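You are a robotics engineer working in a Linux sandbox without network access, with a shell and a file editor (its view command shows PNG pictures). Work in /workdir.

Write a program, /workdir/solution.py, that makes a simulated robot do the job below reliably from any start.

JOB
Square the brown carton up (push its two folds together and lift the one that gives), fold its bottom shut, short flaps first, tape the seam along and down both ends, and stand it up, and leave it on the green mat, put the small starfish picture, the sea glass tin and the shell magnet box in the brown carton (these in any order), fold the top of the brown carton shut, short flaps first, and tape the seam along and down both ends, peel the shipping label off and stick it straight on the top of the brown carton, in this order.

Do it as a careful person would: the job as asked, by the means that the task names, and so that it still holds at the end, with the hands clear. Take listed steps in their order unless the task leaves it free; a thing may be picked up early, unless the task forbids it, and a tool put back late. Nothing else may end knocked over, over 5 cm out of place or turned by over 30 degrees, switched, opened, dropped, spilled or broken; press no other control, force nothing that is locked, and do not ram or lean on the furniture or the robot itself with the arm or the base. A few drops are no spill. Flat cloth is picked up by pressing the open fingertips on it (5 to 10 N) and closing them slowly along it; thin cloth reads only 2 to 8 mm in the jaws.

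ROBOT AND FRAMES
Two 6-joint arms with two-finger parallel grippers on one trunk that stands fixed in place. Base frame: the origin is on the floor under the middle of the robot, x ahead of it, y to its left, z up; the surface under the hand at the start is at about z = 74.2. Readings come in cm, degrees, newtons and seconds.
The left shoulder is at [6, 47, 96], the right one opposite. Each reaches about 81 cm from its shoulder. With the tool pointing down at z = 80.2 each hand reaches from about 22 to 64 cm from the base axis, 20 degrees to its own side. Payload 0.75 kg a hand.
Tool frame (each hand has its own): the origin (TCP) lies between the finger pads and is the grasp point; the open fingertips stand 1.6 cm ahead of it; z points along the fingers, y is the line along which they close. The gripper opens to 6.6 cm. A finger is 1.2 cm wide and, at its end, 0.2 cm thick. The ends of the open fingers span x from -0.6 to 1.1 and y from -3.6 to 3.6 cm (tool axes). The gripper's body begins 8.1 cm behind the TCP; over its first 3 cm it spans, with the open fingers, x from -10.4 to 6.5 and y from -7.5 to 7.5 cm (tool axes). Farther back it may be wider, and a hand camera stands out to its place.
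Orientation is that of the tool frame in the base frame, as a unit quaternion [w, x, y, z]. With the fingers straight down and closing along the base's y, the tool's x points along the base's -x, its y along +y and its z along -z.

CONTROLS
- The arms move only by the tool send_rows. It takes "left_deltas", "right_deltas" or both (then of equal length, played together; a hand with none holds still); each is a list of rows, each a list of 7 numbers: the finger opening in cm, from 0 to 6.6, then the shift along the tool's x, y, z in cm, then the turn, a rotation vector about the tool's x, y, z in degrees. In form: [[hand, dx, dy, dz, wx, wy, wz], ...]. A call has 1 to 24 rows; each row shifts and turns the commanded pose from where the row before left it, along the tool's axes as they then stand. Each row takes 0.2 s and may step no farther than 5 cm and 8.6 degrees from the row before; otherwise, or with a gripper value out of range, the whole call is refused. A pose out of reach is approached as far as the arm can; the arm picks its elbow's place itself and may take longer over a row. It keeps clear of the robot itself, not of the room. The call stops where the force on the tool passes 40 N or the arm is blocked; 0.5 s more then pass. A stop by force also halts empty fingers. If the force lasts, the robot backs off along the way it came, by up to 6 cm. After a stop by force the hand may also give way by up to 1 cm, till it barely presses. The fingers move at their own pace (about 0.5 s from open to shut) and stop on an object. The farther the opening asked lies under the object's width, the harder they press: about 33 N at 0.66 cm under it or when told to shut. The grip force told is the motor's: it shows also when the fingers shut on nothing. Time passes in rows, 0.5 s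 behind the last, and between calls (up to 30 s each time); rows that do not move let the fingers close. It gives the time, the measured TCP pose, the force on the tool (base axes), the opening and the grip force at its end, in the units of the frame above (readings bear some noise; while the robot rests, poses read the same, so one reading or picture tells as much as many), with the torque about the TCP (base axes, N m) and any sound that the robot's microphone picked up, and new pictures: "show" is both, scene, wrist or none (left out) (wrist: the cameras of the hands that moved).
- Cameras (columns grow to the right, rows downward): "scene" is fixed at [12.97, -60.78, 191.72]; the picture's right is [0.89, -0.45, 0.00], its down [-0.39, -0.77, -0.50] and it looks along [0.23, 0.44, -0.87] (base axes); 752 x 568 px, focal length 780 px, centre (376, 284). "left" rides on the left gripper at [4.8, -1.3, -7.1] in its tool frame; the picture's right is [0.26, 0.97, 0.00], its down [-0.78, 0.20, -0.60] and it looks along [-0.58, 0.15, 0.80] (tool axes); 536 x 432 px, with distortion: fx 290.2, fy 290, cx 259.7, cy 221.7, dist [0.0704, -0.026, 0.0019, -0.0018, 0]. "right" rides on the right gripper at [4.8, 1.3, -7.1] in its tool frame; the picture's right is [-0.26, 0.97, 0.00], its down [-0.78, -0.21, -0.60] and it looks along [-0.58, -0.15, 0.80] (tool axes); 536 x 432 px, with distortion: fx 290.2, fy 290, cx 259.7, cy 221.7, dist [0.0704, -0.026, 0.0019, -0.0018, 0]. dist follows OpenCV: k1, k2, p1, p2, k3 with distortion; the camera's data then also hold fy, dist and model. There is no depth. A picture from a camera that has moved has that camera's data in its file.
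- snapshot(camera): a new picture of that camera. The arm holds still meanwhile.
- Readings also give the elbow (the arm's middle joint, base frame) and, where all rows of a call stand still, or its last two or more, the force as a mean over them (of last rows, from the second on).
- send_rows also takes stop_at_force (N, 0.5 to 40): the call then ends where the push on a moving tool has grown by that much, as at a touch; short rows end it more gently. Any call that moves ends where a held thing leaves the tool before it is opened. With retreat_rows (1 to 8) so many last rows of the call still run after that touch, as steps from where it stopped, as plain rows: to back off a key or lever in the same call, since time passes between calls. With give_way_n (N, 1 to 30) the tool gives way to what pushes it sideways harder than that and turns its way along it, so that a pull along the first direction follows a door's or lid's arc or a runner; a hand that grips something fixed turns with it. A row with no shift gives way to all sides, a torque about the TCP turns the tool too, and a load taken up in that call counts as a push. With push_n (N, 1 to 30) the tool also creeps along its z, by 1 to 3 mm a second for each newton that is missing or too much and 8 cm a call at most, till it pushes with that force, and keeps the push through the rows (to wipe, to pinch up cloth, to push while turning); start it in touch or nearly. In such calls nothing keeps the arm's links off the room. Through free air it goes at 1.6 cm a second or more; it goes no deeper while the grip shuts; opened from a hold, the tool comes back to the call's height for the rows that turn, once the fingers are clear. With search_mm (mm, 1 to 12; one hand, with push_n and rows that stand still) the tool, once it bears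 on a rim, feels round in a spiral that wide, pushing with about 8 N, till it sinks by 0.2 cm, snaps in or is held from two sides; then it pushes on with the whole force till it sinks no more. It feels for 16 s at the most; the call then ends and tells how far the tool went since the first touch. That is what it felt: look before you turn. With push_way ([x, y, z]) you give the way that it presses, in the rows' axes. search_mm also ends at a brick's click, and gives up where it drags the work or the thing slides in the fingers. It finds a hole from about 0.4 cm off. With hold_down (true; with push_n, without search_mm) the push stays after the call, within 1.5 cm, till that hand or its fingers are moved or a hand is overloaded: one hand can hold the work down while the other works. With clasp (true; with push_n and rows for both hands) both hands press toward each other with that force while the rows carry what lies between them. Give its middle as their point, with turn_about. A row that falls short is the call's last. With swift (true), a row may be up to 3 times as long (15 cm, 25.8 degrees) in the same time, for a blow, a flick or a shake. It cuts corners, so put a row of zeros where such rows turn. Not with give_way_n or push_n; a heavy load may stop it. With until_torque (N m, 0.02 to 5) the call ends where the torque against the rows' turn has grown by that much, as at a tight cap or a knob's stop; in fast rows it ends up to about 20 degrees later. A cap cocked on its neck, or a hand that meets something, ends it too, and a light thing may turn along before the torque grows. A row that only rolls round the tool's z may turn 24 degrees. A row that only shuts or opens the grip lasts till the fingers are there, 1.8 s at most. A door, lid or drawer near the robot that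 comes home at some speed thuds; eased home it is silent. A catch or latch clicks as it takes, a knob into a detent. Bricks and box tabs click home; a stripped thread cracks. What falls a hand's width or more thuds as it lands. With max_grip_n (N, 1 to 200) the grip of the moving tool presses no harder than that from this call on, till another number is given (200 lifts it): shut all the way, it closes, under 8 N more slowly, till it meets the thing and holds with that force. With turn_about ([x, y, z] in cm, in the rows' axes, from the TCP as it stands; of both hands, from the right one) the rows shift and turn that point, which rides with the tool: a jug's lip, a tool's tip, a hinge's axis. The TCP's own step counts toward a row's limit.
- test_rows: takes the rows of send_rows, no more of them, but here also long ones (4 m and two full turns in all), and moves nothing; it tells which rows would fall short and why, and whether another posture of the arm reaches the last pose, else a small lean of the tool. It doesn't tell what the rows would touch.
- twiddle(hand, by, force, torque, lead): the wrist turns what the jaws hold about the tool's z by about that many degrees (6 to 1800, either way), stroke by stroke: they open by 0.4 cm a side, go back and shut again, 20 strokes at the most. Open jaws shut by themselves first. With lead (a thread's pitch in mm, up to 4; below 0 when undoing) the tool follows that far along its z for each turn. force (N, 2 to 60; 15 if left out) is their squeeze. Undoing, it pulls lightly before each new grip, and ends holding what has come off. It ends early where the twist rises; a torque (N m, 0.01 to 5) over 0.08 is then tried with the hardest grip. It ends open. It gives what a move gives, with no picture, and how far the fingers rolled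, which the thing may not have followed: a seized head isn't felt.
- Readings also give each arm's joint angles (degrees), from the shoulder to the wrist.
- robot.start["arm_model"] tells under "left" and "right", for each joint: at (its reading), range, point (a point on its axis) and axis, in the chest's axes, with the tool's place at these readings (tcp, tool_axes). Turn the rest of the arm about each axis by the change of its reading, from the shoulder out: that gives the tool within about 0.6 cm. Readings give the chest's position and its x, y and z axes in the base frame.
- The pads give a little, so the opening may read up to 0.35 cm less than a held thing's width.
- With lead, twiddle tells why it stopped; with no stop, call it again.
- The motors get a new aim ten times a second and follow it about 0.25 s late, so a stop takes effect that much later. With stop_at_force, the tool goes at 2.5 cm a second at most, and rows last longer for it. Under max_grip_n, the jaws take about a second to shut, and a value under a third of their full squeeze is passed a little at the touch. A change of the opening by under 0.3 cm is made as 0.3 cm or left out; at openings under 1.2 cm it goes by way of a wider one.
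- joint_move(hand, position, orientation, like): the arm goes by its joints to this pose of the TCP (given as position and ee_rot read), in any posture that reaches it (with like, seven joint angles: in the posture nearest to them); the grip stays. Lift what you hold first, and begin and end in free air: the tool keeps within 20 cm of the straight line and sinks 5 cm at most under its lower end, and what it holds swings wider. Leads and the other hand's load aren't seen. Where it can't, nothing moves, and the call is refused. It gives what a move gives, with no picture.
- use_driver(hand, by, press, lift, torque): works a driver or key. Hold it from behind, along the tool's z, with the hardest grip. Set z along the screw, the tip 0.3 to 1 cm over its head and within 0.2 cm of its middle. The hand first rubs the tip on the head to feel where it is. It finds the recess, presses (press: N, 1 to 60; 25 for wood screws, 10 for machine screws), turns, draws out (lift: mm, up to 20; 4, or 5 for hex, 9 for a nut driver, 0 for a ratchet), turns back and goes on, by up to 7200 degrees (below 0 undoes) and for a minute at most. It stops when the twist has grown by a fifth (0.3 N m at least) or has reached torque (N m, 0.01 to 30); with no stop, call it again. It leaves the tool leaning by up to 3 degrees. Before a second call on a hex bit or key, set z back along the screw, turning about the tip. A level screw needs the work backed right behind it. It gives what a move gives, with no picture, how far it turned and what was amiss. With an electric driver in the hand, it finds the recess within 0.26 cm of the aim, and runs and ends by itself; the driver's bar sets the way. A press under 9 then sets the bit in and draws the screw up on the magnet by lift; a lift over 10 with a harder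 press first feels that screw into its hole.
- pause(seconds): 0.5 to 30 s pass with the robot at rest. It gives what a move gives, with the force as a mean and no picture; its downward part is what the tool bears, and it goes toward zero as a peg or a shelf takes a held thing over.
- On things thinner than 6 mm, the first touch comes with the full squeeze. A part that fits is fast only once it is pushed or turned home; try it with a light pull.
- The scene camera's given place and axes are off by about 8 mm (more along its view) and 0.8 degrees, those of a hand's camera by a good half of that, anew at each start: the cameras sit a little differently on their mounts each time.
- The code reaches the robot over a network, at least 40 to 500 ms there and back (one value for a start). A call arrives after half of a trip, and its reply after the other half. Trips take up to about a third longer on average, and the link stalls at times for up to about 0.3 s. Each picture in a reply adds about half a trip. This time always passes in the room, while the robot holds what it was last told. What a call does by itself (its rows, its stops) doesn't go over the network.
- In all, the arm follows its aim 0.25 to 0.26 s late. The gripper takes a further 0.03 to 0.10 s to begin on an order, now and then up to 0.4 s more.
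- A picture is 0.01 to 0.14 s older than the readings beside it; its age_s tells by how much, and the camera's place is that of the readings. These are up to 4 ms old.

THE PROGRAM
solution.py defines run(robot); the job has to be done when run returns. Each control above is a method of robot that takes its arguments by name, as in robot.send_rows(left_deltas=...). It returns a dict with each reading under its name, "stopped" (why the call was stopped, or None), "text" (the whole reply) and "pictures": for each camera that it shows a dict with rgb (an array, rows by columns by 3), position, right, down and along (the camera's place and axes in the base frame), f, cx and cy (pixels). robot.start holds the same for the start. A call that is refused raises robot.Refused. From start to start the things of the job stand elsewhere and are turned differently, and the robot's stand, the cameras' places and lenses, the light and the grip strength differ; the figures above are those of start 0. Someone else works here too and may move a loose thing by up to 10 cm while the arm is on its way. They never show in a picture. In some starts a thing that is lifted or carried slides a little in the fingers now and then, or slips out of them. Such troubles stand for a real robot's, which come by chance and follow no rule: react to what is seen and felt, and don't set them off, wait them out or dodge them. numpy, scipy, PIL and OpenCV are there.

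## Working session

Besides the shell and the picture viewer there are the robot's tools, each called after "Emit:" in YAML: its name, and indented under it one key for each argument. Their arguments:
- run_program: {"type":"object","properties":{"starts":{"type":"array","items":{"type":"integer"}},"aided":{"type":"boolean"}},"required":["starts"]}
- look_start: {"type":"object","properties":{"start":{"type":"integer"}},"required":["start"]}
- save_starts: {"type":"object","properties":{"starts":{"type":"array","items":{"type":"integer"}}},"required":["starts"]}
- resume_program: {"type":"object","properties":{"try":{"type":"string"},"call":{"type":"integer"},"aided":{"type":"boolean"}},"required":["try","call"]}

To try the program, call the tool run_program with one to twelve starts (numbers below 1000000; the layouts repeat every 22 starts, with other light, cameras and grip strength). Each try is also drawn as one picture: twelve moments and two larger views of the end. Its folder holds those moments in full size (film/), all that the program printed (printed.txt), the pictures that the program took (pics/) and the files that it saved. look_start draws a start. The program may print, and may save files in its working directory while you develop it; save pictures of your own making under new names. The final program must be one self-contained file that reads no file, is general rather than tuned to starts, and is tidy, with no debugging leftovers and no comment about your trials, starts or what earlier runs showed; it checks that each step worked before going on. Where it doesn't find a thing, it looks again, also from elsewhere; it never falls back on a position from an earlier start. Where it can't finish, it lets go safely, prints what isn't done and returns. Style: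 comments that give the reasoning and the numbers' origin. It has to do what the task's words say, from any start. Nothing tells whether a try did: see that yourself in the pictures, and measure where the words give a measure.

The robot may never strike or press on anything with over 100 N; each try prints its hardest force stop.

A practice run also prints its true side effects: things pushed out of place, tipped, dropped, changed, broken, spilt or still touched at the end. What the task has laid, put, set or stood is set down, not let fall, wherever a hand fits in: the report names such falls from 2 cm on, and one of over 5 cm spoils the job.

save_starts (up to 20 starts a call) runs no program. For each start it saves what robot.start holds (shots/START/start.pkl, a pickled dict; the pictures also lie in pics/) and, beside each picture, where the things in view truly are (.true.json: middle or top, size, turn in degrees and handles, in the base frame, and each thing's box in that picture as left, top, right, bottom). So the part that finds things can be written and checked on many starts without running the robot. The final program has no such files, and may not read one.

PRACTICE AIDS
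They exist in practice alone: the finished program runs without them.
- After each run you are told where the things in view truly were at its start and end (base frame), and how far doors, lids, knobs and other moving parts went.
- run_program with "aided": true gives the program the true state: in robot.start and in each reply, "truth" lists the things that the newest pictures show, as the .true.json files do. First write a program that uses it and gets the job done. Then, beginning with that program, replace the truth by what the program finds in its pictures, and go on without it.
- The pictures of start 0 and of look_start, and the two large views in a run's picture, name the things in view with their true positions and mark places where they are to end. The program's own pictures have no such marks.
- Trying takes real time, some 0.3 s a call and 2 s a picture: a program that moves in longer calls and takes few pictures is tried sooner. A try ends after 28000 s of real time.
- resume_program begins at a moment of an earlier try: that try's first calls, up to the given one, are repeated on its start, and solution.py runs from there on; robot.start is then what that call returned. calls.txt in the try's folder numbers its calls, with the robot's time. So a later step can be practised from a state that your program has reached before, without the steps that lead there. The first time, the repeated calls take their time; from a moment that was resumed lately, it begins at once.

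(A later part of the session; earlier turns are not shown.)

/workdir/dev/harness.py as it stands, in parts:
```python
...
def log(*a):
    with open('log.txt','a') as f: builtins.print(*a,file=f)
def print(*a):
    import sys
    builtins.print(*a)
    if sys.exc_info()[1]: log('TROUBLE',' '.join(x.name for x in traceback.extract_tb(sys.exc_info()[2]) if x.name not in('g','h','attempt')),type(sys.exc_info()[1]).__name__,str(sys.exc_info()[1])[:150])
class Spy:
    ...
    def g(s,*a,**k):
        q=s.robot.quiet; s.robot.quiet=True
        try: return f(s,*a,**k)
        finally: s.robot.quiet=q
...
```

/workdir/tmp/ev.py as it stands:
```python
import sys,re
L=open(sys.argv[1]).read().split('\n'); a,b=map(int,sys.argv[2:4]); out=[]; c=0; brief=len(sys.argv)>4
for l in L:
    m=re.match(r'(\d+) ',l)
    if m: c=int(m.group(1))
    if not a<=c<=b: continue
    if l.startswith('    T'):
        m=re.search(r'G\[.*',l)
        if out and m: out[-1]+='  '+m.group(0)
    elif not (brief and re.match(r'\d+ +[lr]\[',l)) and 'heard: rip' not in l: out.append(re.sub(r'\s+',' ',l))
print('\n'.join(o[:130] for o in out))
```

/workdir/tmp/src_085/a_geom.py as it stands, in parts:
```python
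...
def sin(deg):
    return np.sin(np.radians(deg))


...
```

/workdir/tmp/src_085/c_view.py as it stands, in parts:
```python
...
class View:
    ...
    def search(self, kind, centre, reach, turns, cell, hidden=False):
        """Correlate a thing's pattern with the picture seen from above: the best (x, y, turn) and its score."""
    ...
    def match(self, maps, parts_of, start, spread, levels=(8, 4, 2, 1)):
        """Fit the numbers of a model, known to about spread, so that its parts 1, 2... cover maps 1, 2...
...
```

```bash
cd /workdir; cat > tmp/lat.py <<'E'
import sys,re,glob,numpy as np
rows=[];pairs=[]
for f in sorted(sum([glob.glob(f'/workdir/runs/{r}_start*/log.txt') for r in sys.argv[1:]],[])):
    L=open(f).read().split('\n'); sw=None; G=None; seq=[]; on=False; retry=''; fit=None; lag=0
    for i,l in enumerate(L):
        m=re.match(r'   swivel (.*)',l)
        if m:
            sw=float(m.group(1))
            if on: retry+=' %.1f@%d'%(sw,len(seq))
        m=re.match(r'\d+ +r\[(.*?)\] e\[(.*?)\]',l)
        if m: e=np.array(m.group(2).split(),float); lag=-(e[0]*0.74+e[1]*0.67)
        m=re.search(r'G\[(\S+) (\S+) (\S+)\] tw(\S+),(\S+)',l)
        if m: G=[float(x) for x in m.groups()]
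        m=re.match(r'   in hand \[(.*)\] agree (.*)',l)
        if m and sw:
            n=re.search(r'G\[(\S+) (\S+) (\S+)\] tw(\S+),(\S+)',L[i+1])
            if n and float(m.group(2))>0.85: pairs.append((float(m.group(1).split()[3]),sw-float(n.group(5)),float(m.group(2)),f.split('/')[-2][-2:]))
        if 'heard: rip' in l and not on: on=True; seq=[]; retry=''; sw0=sw
        if on and 'heard: rip' in l:
            n=re.search(r'G\[(\S+) (\S+) (\S+)\] tw(\S+),(\S+)',' '.join(L[i+1:i+3])); g=[float(x) for x in n.groups()] if n else G
            seq.append(g[2]+12*np.sin(np.radians(g[4])))
        if on and ('snap' in l): on=False; print(f.split('/')[-2],sw0,' '.join('%4.1f'%x for x in seq),'|',retry)
print(' '.join('%s:%.0f/%.0f'%(s,a,b) for a,b,c,s in sorted(pairs,key=lambda p:p[1]) if a>5.5 or b>5.5))
print(np.mean([(a,b) for a,b,c,s in pairs if a<=5.5 and b<=5.5],0),np.std([(a,b) for a,b,c,s in pairs if a<=5.5 and b<=5.5],0))
E
python3 tmp/lat.py 082 084 086; python3 tmp/ev.py runs/086_start92/log.txt 795 832
```

```text
082_start35 4.8  0.5  0.4  0.7  0.7  0.7  0.4  0.7  0.7  0.7  0.7 | 
082_start35 4.8  0.5  0.5  0.3  0.3  0.2  0.3  0.3  0.2  0.3  0.5  0.8 |  4.8@10
082_start37 4.8  0.4  0.4  0.4 -0.0 -0.0 -0.0 -0.0 -0.1  0.5 -0.1  0.3 | 
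082_start37 4.8  0.2 | 
082_start37 4.8  0.1 -0.3  0.2 -0.1  0.3  0.5 -0.1  0.2 | 
082_start49 4.8  0.4  0.3  0.3  0.2  0.4  0.4  0.4  0.5  0.6  1.0 | 
082_start49 4.8  0.2 | 
082_start49 4.8  0.2  0.2 -0.2  0.3  0.3  0.2  0.7  0.7  0.7 | 
082_start51 4.8  0.7  0.7  0.8  0.7  0.6  0.6  0.4  0.4  0.9 | 
082_start51 4.8 -0.4 | 
082_start51 4.8 -0.4 -0.5 -0.2 -0.5 -0.2 -0.2  0.0  0.0 | 
084_start39 4.8  0.2  0.4  0.2  0.5  0.4  0.5  0.4  0.5  0.6  0.7 | 
084_start39 4.8  0.5  0.3  0.3 -0.2  0.1  0.4  0.3  0.6  0.6  0.5 | 
084_start45 4.8 -0.6 -0.6 -0.6 -0.6 -0.1  0.0 -0.0  0.3 -0.3 -0.0 | 
084_start45 4.8 -0.6 | 
084_start45 4.8 -0.3  0.0 -0.2  0.0  0.3  0.0  0.0 | 
084_start52 4.8 -0.3 -0.4 -0.3 -0.4 -0.4 -0.4 -0.6 -0.0 -0.1  0.0  0.4  0.0  0.3 |  4.8@3
084_start52 4.8  0.2 | 
084_start52 4.8  0.2  0.4 -0.1 -0.1  0.1  0.4 -0.2  0.1 |  4.8@7
084_start58 4.8  0.4  0.3  0.4  0.4  0.4  0.4  0.4  0.6  1.0  1.3  0.8 | 
084_start58 4.8  0.3 -0.0  0.3 -0.5  0.3  0.4  0.4  0.7  0.5  0.2 | 
084_start59 4.8  1.0  1.0  1.0  0.8  0.7  0.8  1.0  0.7  0.7 | 
084_start59 4.8  0.4  0.1  0.3 -0.1  0.2 -0.0  0.4  0.2  0.4 | 
084_start60 4.8  0.7  0.8  0.8  0.8  1.0  0.8  0.8  0.8  1.1  1.1 | 
084_start60 4.8  0.3  0.3  0.1 -0.2  0.1  0.1  0.1  0.1  0.1  0.1  0.1 | 
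084_start61 4.8  0.3  0.3  0.3  0.6  0.4  0.4  0.4  0.7  0.7  1.1 | 
084_start61 4.8  0.4  0.4  0.4 -0.1  0.3  0.3  0.3  0.7  0.6  0.3 | 
084_start62 4.8  0.7  0.9  0.4  0.1  0.2 -0.2 -0.2  0.1  0.4  0.5  1.0 |  4.8@2 8.8@2 0.8@2
084_start62 4.8  0.8  0.5  0.5  0.1  0.1  0.2 -0.1  0.1  0.7  0.4  0.6  0.6 | 
084_start63 4.8 -0.3 -0.3 -0.3  0.0  0.0 -0.1  0.2  0.4  0.4 | 
084_start63 4.8 -0.2 -0.2 -0.2 -0.5  0.1 -0.2  0.0  0.3  0.2  0.2 | 
084_start69 4.8  0.2 -0.3 -0.0 -0.0 -0.3 -0.1  0.2  0.4 -0.1  0.5 | 
084_start69 4.8  0.1  0.1  0.3 -0.5 -0.2 -0.1  0.1  0.0  0.4 -0.2  0.1 | 
084_start77 4.8  0.7  0.4  0.4  0.4  1.1  1.2  0.3  1.0 | 
084_start77 4.8  0.2  0.3  0.2 -0.3 -0.3 -0.2 -0.0  0.3  0.3  0.5 | 
084_start77 4.8  0.6  0.6  0.6  0.4  0.3  0.3  0.4  0.7  0.7  1.0 | 
084_start79 4.8  0.7  0.7  0.7  0.8  0.8  0.8  0.8  1.0  0.8  0.6  0.5 |  4.8@6 4.8@9 8.8@9 0.8@9
084_start79 4.8  0.5  0.3  0.2  0.3  0.3  0.3  0.1  0.4  0.7  0.4  1.2  0.1 |  4.8@11 8.8@11 0.8@11
086_start20 4.8  0.7  0.4  0.4  0.6  0.7  0.6  0.1  0.7  0.6  0.7  0.9 |  4.8@6 8.8@6 0.8@6
086_start20 4.8  0.6  0.6  0.8  0.9  1.0  1.1 |  4.8@6 8.8@6 0.8@6 4.8@6
086_start20 10.4  0.8  0.7  1.0  1.0  1.0  0.8  0.8  0.8  0.5  1.1 | 
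086_start20 4.8 -0.1 | 
086_start20 4.8  0.2  0.2  0.1  0.4  0.4  0.5  0.7  0.7  1.0 | 
086_start92 4.8  0.5  0.8  0.8  1.1  0.9  0.9  0.8  0.6  0.8  0.5  0.8 |  4.8@9 8.8@9 0.8@9
086_start92 4.8  0.5  0.5  0.3  0.1  0.4  0.4  0.5  0.3  0.8  0.8  0.8 -0.5 |  4.8@11 8.8@11 0.8@11
086_start93 4.8  0.3  0.3  0.6  0.4  0.7  0.8  0.7  0.5  0.4  0.6  1.0 | 
086_start93 4.8 -0.3 -0.3 -0.3 -0.3 -0.0 -0.2 -0.0  0.2  0.2  0.5  0.8 | 
086_start93 4.8 -0.4 -0.1 -0.0  0.1  0.0  0.1  0.3  0.5  0.5  0.6 | 
086_start96 4.8  0.4  0.4  0.1  0.4  0.4  0.1  0.1  0.2  0.7  0.6  0.8 | 
086_start96 4.8  0.1 | 
086_start96 4.8  0.0  0.3 -0.2 -0.2 -0.3  0.1  0.3  0.0  0.3 | 
20:10/4 51:7/5 60:6/5 77:10/5 20:8/5 49:4/6 49:5/6 45:4/6 59:6/6 61:5/6 62:7/6 63:5/6 93:4/6 37:3/7 51:4/7 45:4/7 45:6/7 52:4/7 58:5/7 20:10/7 52:6/8 58:8/8 69:3/8 69:10/8 77:9/8 20:8/8 45:4/9 59:10/9 20:10/9 37:11/10 52:12/11
[3.92982456 3.51929825] [0.64290048 0.96889132]
795 r[38.8 -8.9 85.1] e[-0.5 -0.2 -0.1] F[0 0 3] g2.19  G[-0.1 0.1 0.1] tw-1,1
796 r[35.3 -5. 85.1] e[-0.5 -0.1 -0.1] F[ 1 -1 1] g2.19  G[-0.2 0.1 0.1] tw-1,1
797 r[35.3 -5.1 85.1] e[-0.5 -0.1 -0. ] F[0 1 2] g2.19  G[-0.1 0.1 0.1] tw-0,1
798 r[33.3 -2.2 85.1] e[ 0.4 -0.2 0.3] F[ 1 -2 11] g2.18  G[-0.1 0.1 0.2] tw0,3
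799 r[32.2 -1.1 85.1] e[ 0.3 -0.3 -0.1] F[ 0 -3 10] g2.18  G[-0.2 0.1 0.2] tw1,3
800 r[31.6 -0.6 84.9] e[ 0.7 -0.8 0.2] F[ 0 -2 6] g2.21  G[-0.3 0.1 0.2] tw2,3
801 r[31.3 -0.4 84.7] e[ 0.8 -1. 0. ] F[ 0 -3 5] g2.22  G[-0.3 0.2 0.1] tw3,2
802 r[31.1 -0.1 84.6] e[ 1. -1.1 -0.1] F[ 1 -4 6] g2.22  G[-0.4 0.2 0.2] tw3,3
803 r[30. 0.4 83.4] e[ 0.1 -0.9 -1.3] F[ 0 -2 -1] g2.18  G[-0.2 -0.0 0.2] tw1,3
804 r[30.1 0.3 82.7] e[ 0.3 -1.1 -0.6] F[ 2 -3 -2] g2.18  G[-0.3 0.0 0.1] tw0,3
808 r[30.5 0.7 83.4] e[ 0.1 -0. 0.1] F[-1 4 -5] g2.18  G[-0.3 0.0 0.1] tw1,2
809 r[30.5 0.7 83.5] e[-0.1 0.2 0.1] F[ 0 5 -7] g2.18  G[-0.3 0.0 0.2] tw1,2
810 r[30.5 0.6 83.5] e[-0.4 0.4 0.1] F[-2 6 -6] g2.18  G[-0.3 -0.0 0.2] tw0,2
811 r[30.6 0.6 83.5] e[ 0.1 -0.1 0.4] F[-4 1 -3] g2.19  G[-0.3 -0.1 0.2] tw-0,2
812 r[30.9 1.2 82.7] e[0.5 0.5 2.9] F[-7 6 8] g2.19  G[-0.3 -0.0 0.3] tw1,5
813 r[30.2 1.3 80.7] e[ 0.5 -0.1 1. ] F[-1 -3 -3] g2.19  G[-0.3 0.0 0.2] tw1,4
 swivel 4.8
814 r[29.9 1.3 83.3] e[ 0.2 -0.1 0.1] F[ 0 0 -7] g2.18  G[-0.4 0.1 0.2] tw1,4
815 r[30.8 0.6 83.7] e[ 0.3 -0.1 0.6] F[-5 8 -5] g2.19  G[-0.3 -0.1 0.3] tw-0,4
816 r[30.8 0.6 83.8] e[0.1 0.1 0.6] F[-6 9 -6] g2.19  G[-0.3 -0.1 0.2] tw-0,4
817 r[31. 0.8 83.1] e[0.4 0.3 3.3] F[-11 4 9] g2.21  G[-0.4 -0.1 0.4] tw-1,6
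818 r[30.3 1.4 80.7] e[0.4 0.2 0.9] F[ 0 -4 -3] g2.19  G[-0.3 -0.0 0.3] tw0,5
 swivel 8.8
819 r[30.3 1.3 83.9] e[0.4 0.1 0.7] F[ 0 -3 -4] g2.19  G[-0.5 -0.1 0.6] tw0,9
820 r[31. 0.4 83.5] e[ 0.4 -0.1 0.3] F[-4 8 -6] g2.22  G[-0.4 -0.2 0.6] tw-1,9
821 r[31.2 0.3 83.7] e[0.3 0. 0.5] F[-5 9 -5] g2.24  G[-0.4 -0.2 0.6] tw-2,9
822 r[31.5 0.5 82.9] e[0.6 0.2 3.2] F[-10 5 10] g2.21  G[-0.6 -0.1 0.6] tw-0,9
823 r[30.5 1. 80.6] e[0.3 0.1 0.8] F[ 1 -4 -3] g2.19  G[-0.4 -0.0 0.5] tw0,8
 swivel 0.8
824 r[30.3 0.9 83.4] e[ 0.1 -0.1 0.2] F[ 0 4 -7] g2.19  G[-0.2 -0.1 -0.0] tw0,-1
825 r[31.1 0.3 83.6] e[0.3 0. 0.4] F[-4 8 -6] g2.21  G[-0.1 -0.2 -0.0] tw-1,-1
826 r[31.2 0.1 80.3] e[ 0.3 -0.1 0.5] F[-4 6 -1] g2.21  G[-0.1 -0.1 -0.1] tw-2,-2
827 !! heard: snap, rip
827 r[29.8 1.4 79.8] e[ 0. -0.1 0.3] F[ 0 2 -6] g2.22  G[-0.0 -0.1 -0.2] tw-2,-3
828 r[26.1 5.2 80.2] e[ 0.2 -0.2 0.5] F[ 1 3 -6] g2.22  G[-0.1 -0.1 -0.1] tw-2,-2
829 !! heard: snap
829 r[24.3 7.1 80.7] e[ 0.1 -0.2 0.3] F[ 0 4 -7] g2.19  G[-0.1 0.1 -0.1] tw-0,-3
830 l[43. -4.7 84.7] e[-0.3 0.1 -0.4] F[ 1 -1 -1] g0.05  G[-0.1 0.1 -0.2] tw0,-3
831 l[41.4 1.9 90.4] e[-0.3 -0. -0.5] F[ 3 -3 -1] g0.05 r[27.7 3.5 91.5] e[ 0. -0.1 0.5] F[ 2 3 -5] g2.19  G[-0.1 0.2 -0.2] tw-0,-
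 in hand [-0.1 0.1 0.3 4.3] agree 0.94  G[-0.0 0.2 -0.2] tw0,-3
 swivel 4.8
```

```bash
cd /workdir && wc -l src/*.py && cat src/h_tape.py
```

```text
   127 src/a_geom.py
   425 src/b_arm.py
   143 src/c_view.py
   151 src/d_things.py
   103 src/e_calib.py
   245 src/f_sight.py
   167 src/g_square.py
   133 src/h_close.py
   184 src/h_gun.py
   185 src/h_tape.py
    86 src/i_turn.py
   117 src/j_load.py
   132 src/k_label.py
   100 src/l_job.py
     9 src/z_run.py
  2307 total
# ----------------------------------------------------------------------------
# Taping: up one end, along the seam and down the other end.  A point of the way
# is (x, z, lean), as in gun_pose().  About 1 N m twists the gun in the fingers,
# so it always leans the way that the roller is pushed.
# ----------------------------------------------------------------------------
END, TOP = HALF_LONG + CARD + 1.2, CARD / 2 + 1.2  # the roller on an end wall and on the flaps
LEG = -3.9  # the roller's lowest point; with its loose ends the strip goes 6 cm down each wall


class Closing(GunHandling):
    taped = None  # the stance in which the carton was last taped

    def on_wall(self, x, z):
        """The flatter the gun lies, the less the wall twists it, but near the mat the hand needs room."""
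        heights, leans = ((5.7, 13), (55, 68)) if x > 0 else ((5.7, 9), (-62, -68))
        return x, z, np.interp(self.carton.rim[2, 3] + z - MAT, heights, leans)

    def roller_at(self, tool):
        return place(inv(self.carton.rim) @ tool, self.right.point)

    def roll(self, points, push=(0, 0), step=0.45):
        """Take the roller through the points, while its push (x, z) grows to the one given."""
        right, push = self.right, self.carton.rim[:3, :3] @ vec(push[0], 0, push[1])
        self.go({right: [self.gun_pose(*point) for point in points]}, step, 4, push={right: push})
        if push.any() and not -0.15 < right.width - self.gun_width < 0.33:  # 3.3 mm are a twist of 15 degrees
            raise Caught("the tape gun has shifted in the fingers")

    def find_wall(self, way):
        self.settle(self.right)
        if not self.feel(self.right, way * self.carton.rim[:3, 0], 4):
            raise Trouble("the roller did not meet the carton")
        return self.roller_at(self.right.aim)[0]

    def bear_on(self, point, force, sunk):
        """Press the roller on.  Where carton or gun yield the push fades, so the aim follows by up to 2 cm."""
        inward = vec(*unit(force), 0)
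        for _ in range(3):
            self.roll([point + sunk * inward], force)
            beyond = -self.right.lag() @ self.carton.rim[:3, :3] @ inward[[0, 2, 1]]
            if beyond < 0.2 or sunk == 2:
                break
            sunk = min(sunk + beyond, 2)
        return sunk

    def lay_tape(self, way, press):
        """Press the roller on and roll it along the way.  False if the tape does not stick.

        It sticks under 5 N or more and within 1.3 cm of the seam, and only then is the roll heard to rip.  While
        it is silent a harder press is tried, and then other swivels: 4 degrees move the roller by that much.
        """
        inward, sunk = vec(*unit(press), 0), 0
        for start, end in zip(way, way[1:]):
            swivel = self.gun_swivel
            for harder, change in ((0, 0), (2, 0), (2, 4), (2, -4)):
                if harder:
                    self.roll([end + (sunk - 1) * inward])
                    self.hold_gun(swivel + change)
                    self.roll([start + (sunk - 1) * inward])
                self.heard, force = "", press + harder * inward[:2]
                sunk = self.bear_on(start, force, sunk)
                # The tape's pull and the joints' friction hold the roller back with about 3 N.
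                self.roll([end + sunk * inward], force + 3 * unit(np.subtract(end, start)[:2]))
                if "rip" in self.heard:
                    break
            else:
                self.hold_gun(swivel)
                return False
        return True

    def untwisted(self, x, z, lean):
        """Make up for a twist by the near wall: one that parts the fingers by 1 mm leaves the roller 14 mm behind."""
        behind = np.clip(14 * (self.right.width - self.gun_width), 0, 3)
        return x - behind * cos(lean), z + behind * sin(lean), lean

    def tape_near_end(self):
        """Up the wall and over the edge.  Returns where the roller is to come down; None if the tape does not stick."""
        self.roll([BESIDE], step=2)
        self.find_carton()
        self.roll([self.on_wall(END + 2.3, LEG)], step=1)
        x = self.find_wall(-1)
        if not self.lay_tape([self.on_wall(x, z) for z in (LEG, LEG + 1.3, -0.3)], (-6.5, 0)):
            self.roll([self.on_wall(x + 3, LEG), BESIDE], step=1)
            return None
        self.roll([self.untwisted(*self.on_wall(x, 0.5))], (-5, 3))
        # A roller that is at all low catches on the flaps' ends, so it hops over them.
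        self.roll([self.untwisted(x + 0.5, TOP + 1.5, 50)], (0, 3))
        self.roll([self.untwisted(x - 2, TOP + 1.5, 20)], (0, 2))
        return self.untwisted(x - 2.5, TOP, 20)

    def tape_flaps(self, *way):
        for leg in zip(way, way[1:]):
            if not self.lay_tape(leg, (0, -7)) or "snap" in self.heard:
                raise Trouble("the tape does not stick to the flaps")

    def hold_beside_seam(self):
        """The left hand makes way, and holds the carton down beside the tape.  Returns its way there."""
        left, rim, R = self.left, self.carton.rim, pointing(unit((1, -1, 0)), 45, -Z)
        way = [rim @ tip_at(vec(*at), R) for at in ((-6, 9, 7), (0, 5.5, 4), (0, 5.5, 0.4))]
        self.let_up(left)
        self.go({left: [shifted(left.aim, 2 * Z), shifted(left.aim, rim[:3, :3] @ vec(-4, 0, 6))]}, 1)
        left.grip = 0
        self.go({left: way[:2]})
        self.settle(left)
        self.go({left: way[2]}, 0.7)
        self.press({left: -16 * Z})
        self.find_carton()
        return way

    def tape_far_end(self, top):
        """Over the edge, which shows as the roller sinks under the top, and down the wall.  Returns the wall's x."""
        for beyond in (0, 0.5, 1, 1.5):
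            if self.roller_at(self.right.read)[2] > top - 0.6:
                self.roll([(0.3 - END - beyond, top - 0.5, -40)], (-1, -4))
        self.roll([self.on_wall(-END - 1.2, -0.6)])
        x = self.find_wall(1)
        with contextlib.suppress(Caught):  # leg_length() sees whether it has stuck
            self.lay_tape([self.on_wall(x, z) for z in (-0.8, LEG - 0.3)], (6, 0))
        return x

    def cut_tape(self, x):
        """Drawn away by 10 cm, the gun cuts it.  It swings about the hand: farther out, the shoulder would give."""
        for away, rise, lean in ((1, -0.6, -30), (6.5, -0.3, -12), (9, 0.3, -3), (11, 1, 5), (14, 3, 10)):
            if away < 10 or not self.heard.endswith("snap"):
                self.roll([(x - away, LEG + rise, lean)], step=0.7)
        if not self.heard.endswith("snap"):
            raise Trouble("the tape was not cut")

    def tape_seam(self, most_swivel):
        """Begins with the left hand on the flaps.  Returns early, with it still there, where a new grip may help."""
        left, right = self.arms
        way = [self.on_wall(x, z) for x, z in ((END, LEG), (END, 0), (-END, 0), (-END, LEG))]
        self.take_gun([self.gun_pose(*point) for point in way[:2] + [(0, TOP, 15)] + way[2:] + [(-26, -2, 10)]])
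        self.go({right: self.gun_pose(*OVER)}, 2, 4)
        self.settle(right)
        landing = self.gun_sits_well(most_swivel) and self.tape_near_end()
        if not landing:
            return
        self.tape_flaps(landing, (4.5, TOP, 18), (0, TOP, 15))
        self.press({right: -6 * Z})
        top = self.roller_at(right.read)[2]
        holding = self.hold_beside_seam()  # half the seam is enough to keep the flaps shut
        self.tape_flaps((0, top, 15), (-5, top, 10), (1.7 - END, top, -15))
        x = self.tape_far_end(top)
        self.cut_tape(x)
        self.taped = self.carton.stance
        self.let_up(left)
        self.go({right: [self.gun_pose(x - 9, 1, 5), self.gun_pose(x - 4, 7, 10)], left: holding[1::-1]}, 1)
        self.travel(right, self.gun_pose(*OVER))
        self.gun_sits_well(most_swivel)

    def tape_up(self):
        for most_swivel in (11, 11, 18, 18, 18):
            try:
                self.tape_seam(most_swivel)
                self.put_gun_down()
            except Slipped:
                self.note_gun_slipped()
            if self.taped == self.carton.stance:
                return self.slide_gun(handy_place(self.gun_home))
        raise Trouble("the tape could not be got to stick")

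    def leg_length(self, arm):
        """How far the tape goes down the end wall on an arm's side: it is redder than the card by 0.5 in log colour."""
        wall = shifted(self.carton.rim, -arm.side * (HALF_LONG + CARD) * self.carton.rim[:3, 0])
        inward = self.carton.turn + (0 if arm is self.left else 180)
        view = self.look_from(arm, place(wall, -2 * Z), 24, (50, 40, 60), inward + vec(0, -20, 20, -40, 40))
        self.park(arm)
        if view is None:
            raise Trouble("there is no looking at the carton's end")
        brown, depths = view.redness - view.blueness, np.arange(1, 7, 0.2)
        middle, beside = (np.median(view.sample(brown, place(wall, [slab([0], [y], -depths) for y in ys])), 0)
                          for ys in ((-1, -0.5, 0, 0.5, 1), (-6, -5, -4.5, 4.5, 5, 6)))
        return min(depths[middle < beside + 0.15], default=7)

    def close_end(self):
        if self.taped != self.carton.stance:
            self.fold_shut()
            self.tape_up()
        self.park(self.right, self.left)
        self.find_carton()
        if any(self.leg_length(arm) < 5 for arm in self.arms):
            self.taped = None
            raise Trouble("the tape does not reach down both ends")
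```

```bash
cd /workdir && cat src/h_gun.py
```

```text
# ----------------------------------------------------------------------------
# Taking the tape gun up and putting it back.
# ----------------------------------------------------------------------------
ROLLER = vec(14.15, -5.1, 76.9)  # in the gun's frame; its radius is 1.2
GUN_GRIP = pose((-3.5, -1.7, 76.6), pointing(X, 0, X))  # at the root of the handle, as near the weight as can be
SWIVEL = 4.8  # degrees by which its nose sinks round the pads, give or take 1.5
GUN_ROLL = ((drum(3.6, 0.8, 5.15, (74.6, 79.4)), 2), (drum(3.6, 0.8, 3.5, 79.4), 1))  # the tape and its hub
OVER, BESIDE = (7, 6, 30), (17, 4, 45)  # clear of the carton: see gun_pose()
GUN_BALLS = np.array([(3.9, 0.8, 76.9, 6.3), (*ROLLER, 2.8), (10, -3, 76.9, 3.5)]
                     + [(x, -1.7, 76.9, 2) for x in (-8, -11, -14)])


def gun_in_hand(seat, swivel):
    """The gun's pose in the tool frame when it is off its seat by so much, and its nose has sunk round the pads."""
    pads = pose(GUN_GRIP[:3, 3] - 0.9 * Z)
    return inv(GUN_GRIP) @ pads @ pose(R=rot(Y, swivel)) @ inv(pads) @ pose(seat)


def handy_place(M):
    """The nearest place where the gun points about ahead and is near enough for the shoulder to lift it."""
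    return level_pose(np.clip(M[0, 3], 44, 49), np.clip(M[1, 3], -46, -38), np.clip(heading(M[:, 0]), -15, -5))


def lies_at(M, goal):
    return steps_between(M, goal, 2, 8) == 1


class GunHandling(Folding):
    gun_home = None  # where it lay before the robot touched it
    gun_astray = False  # it has not been seen at its handy place since it was last touched
    gun_seat = gun_width = None  # how the hand's camera saw it sit, and the fingers' opening then
    gun_swivel, gun_grip = SWIVEL, GUN_GRIP  # how far its nose is taken to have sunk, and the tool's pose on it

    def gun_pose(self, x, z, lean):
        """The tool's pose with the roller's axis at (x, z) in the rim's frame, and the gun leaning toward +x."""
        R = rot(Y, lean) @ np.column_stack([-Z, X, -Y])
        return self.carton.rim @ pose(vec(x, 0, z) - R @ ROLLER, R) @ self.gun_grip

    def hold_gun(self, swivel):
        """The handle is 2.2 cm thick and the gun weighs 4 N, which draw it out of the pads by some 3 mm."""
        gun = gun_in_hand(0.3 * X, swivel)
        self.gun_swivel, self.gun_grip = swivel, inv(gun)
        balls = np.column_stack([place(gun, GUN_BALLS[:, :3]), GUN_BALLS[:, 3]])
        self.right.carry(1.5, balls, 4.0, place(gun, (2, -0.5, 76.9)), place(gun, ROLLER))

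    def gun_path(self, home):
        """Tool poses to look at the gun, to reach it, and to raise it.

        Lifted flat, the gun swivels in the fingers, so it is rolled on to its edge with its nose on the table.
        The hand begins with 11 degrees of that roll, which keeps the forearm off the end of its turn.
        """
        def rolled(point, roll, dip=0):
            return home @ pose(point, rot(Y, dip) @ rot(X, roll)) @ pose(-point)

        # The camera sees nothing beyond its own side of the hand, so the hand looks from a tipped pose.
        look = rolled(GUN_GRIP[:3, 3], 30) @ pose((-2, -1.7, 91), pointing(X, 28, X))
        reach = [rolled(GUN_GRIP[:3, 3], 11) @ GUN_GRIP @ pose(-back * Z) for back in (6, 0)]
        nose = vec(ROLLER[0], ROLLER[1] - 1.2, TABLE)
        options = [[look] + reach + [shifted(rolled(nose, roll, dip), lift * Z) @ GUN_GRIP
                                     for roll, dip, lift in ((25, 1, 0), (most, 3, 0), (most, 5, 9))]
                   for most in (60, 52, 45, 38)]
        return max(options, key=lambda path: min(self.right.posture(path)[1], 5))

    def carrying_path(self, raised):
        """On from the raised gun's pose, low over the table and round the leaflet, to beside the carton."""
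        roller = inv(self.gun_grip) @ pose(ROLLER)
        first, last, path = raised @ roller, self.gun_pose(*BESIDE) @ roller, []
        for share, back in ((0.2, 3), (0.4, 5), (0.6, 5), (0.8, 3), (1, 0)):
            M = shifted(blend(first, last, share), -back * X)
            M[2, 3] = np.interp(share, (0, 0.3, 0.75, 1), (first[2, 3], TABLE + 6, TABLE + 7, last[2, 3]))
            path.append(M @ inv(roller))
        return path

    def grip_handle(self, path):
        """Go in from one pose to the other and shut the hand on the gun's handle.  False if it is not there."""
        right = self.right
        self.go({right: path[0]}, 1.5)
        self.settle(right)
        if not self.creep(right, path[1]):
            return False
        self.settle(right)
        self.set_grip(0, right, max_grip_n=200)
        return 1.6 < right.width < 2.7

    def release_handle(self):
        self.right.carry()
        self.set_grip(5, self.right)
        self.go({self.right: self.right.aim @ pose(-7 * Z)}, 1.5)

    def take_gun(self, then):
        """Take the gun from a handy place and bring it beside the carton, in a posture that suits the poses to come."""
        right = self.right

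        def choose(M):
            path = self.gun_path(M)
            return path + self.carrying_path(path[-1]) + then if lies_at(M, handy_place(M)) else path[:1]

        for _ in range(5):
            if self.gun_astray:
                self.slide_gun(handy_place(self.gun_home))
            before = self.places[GUN]
            path = self.reach_for(right, GUN, choose, 5)
            if self.gun_home is None or steps_between(self.places[GUN], before, 3, 12) > 1:  # someone else has moved it
                self.gun_home = self.places[GUN]
            self.gun_astray = True
            if len(path) > 1:
                if self.grip_handle(path[1:3]):
                    return self.raise_gun(path[3:6])
                self.release_handle()
        raise Trouble("the tape gun could not be gripped")

    def raise_gun(self, path):
        right = self.right
        del self.places[GUN]
        self.hold_gun(0)
        self.go({right: path[:2]}, 1.2, 5)
        # With its nose on the table the gun's swivel is known: later pictures are compared with this one.
        self.gun_seat = self.fit_gun((0, 0, 0, SWIVEL - 0.8), (0.5, 0.2, 0.5, 0.001))[0][:3]
        self.go({right: path[2]}, 1.2, 5)
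        self.gun_width = right.width
        self.hold_gun(SWIVEL)
        self.go({right: self.carrying_path(path[2])}, 1.5, 5)

    def note_gun_slipped(self):
        self.places[GUN] = pose((*place(self.right.read, 4 * Z)[:2], 0))
        self.set_grip(5, self.right)

    def slide_gun(self, goal):
        """Find the gun, and slide it along the table till it is seen to lie at the goal."""
        right = self.right

        def path(turn, pitch, lean):
            R = rot(X, lean) @ pointing(X, pitch, rot(Z, turn) @ X)
            here, there = (M @ pose(GUN_GRIP[:3, 3], R) for M in (self.places[GUN], goal))
            reach = [here @ pose(-back * Z) for back in (6, 0)]
            return reach + [shifted(blend(here, there, t), 0.3 * Z) for t in (0.1, 0.5, 1)]

        for _ in range(4):
            self.survey(right, [GUN])
            self.gun_astray = not lies_at(self.places[GUN], goal)
            if not self.gun_astray:
                return
            boxes = self.things(but=GUN) + self.carton.boxes()
            slants = sorted(((pitch, lean) for pitch in (5, -15, 25, -35, 45) for lean in (0, 12, -12)), key=norm)
            best = right.roomiest([path(turn, *slant) for slant in slants for turn in (0, 180)], boxes, 1)
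            self.approach({right: best}, 5)
            if self.grip_handle(best[:2]):
                self.go({right: best[2:]}, 1, 4)
                self.places[GUN] = goal
            self.release_handle()
        raise Trouble("the tape gun could not be slid to its place")

    def fit_gun(self, start, spread):
        """Fit the seat and the swivel of gun_in_hand() to the roll of tape in the hand's own picture."""
        view = self.look(self.right)

        def parts(p):
            gun = self.right.read @ gun_in_hand(p[:3], p[3])
            return [(place(gun, corners), number) for corners, number in GUN_ROLL]

        return view.match([ramp(view.blueness - view.redness, 0.1, 0.25), view.card], parts, start, spread, (16, 8, 4))

    def gun_sits_well(self, most_swivel):
        """It may swivel on in the fingers.  The picture shows only more than the usual, and that 2 degrees short."""
        (*_, swivel), agreement = self.fit_gun((*self.gun_seat, 8), (0.001, 0.001, 0.001, 15))
        self.hold_gun(swivel + 2 if swivel > 6 and agreement > 0.7 else SWIVEL)
        seated = abs(self.gun_seat[0]) < 1.2 and abs(self.right.width - self.gun_width) < 0.13
        return seated and agreement > 0.88 and self.gun_swivel < most_swivel

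    def put_gun_down(self):
        right, goal = self.right, handy_place(self.gun_home)
        up = [P @ inv(GUN_GRIP) @ self.gun_grip for P in self.gun_path(goal)[2:]]
        way = self.carrying_path(up[-1])[::-1] + up[::-1]
        try:
            self.approach({right: way}, 0)
            self.go({right: way[1:-3]}, 1.5, 5)
            self.settle(right)
            self.go({right: way[-3:]}, 1, 5)
            self.release_handle()
            self.places[GUN] = goal
        except Slipped:
            self.note_gun_slipped()
```

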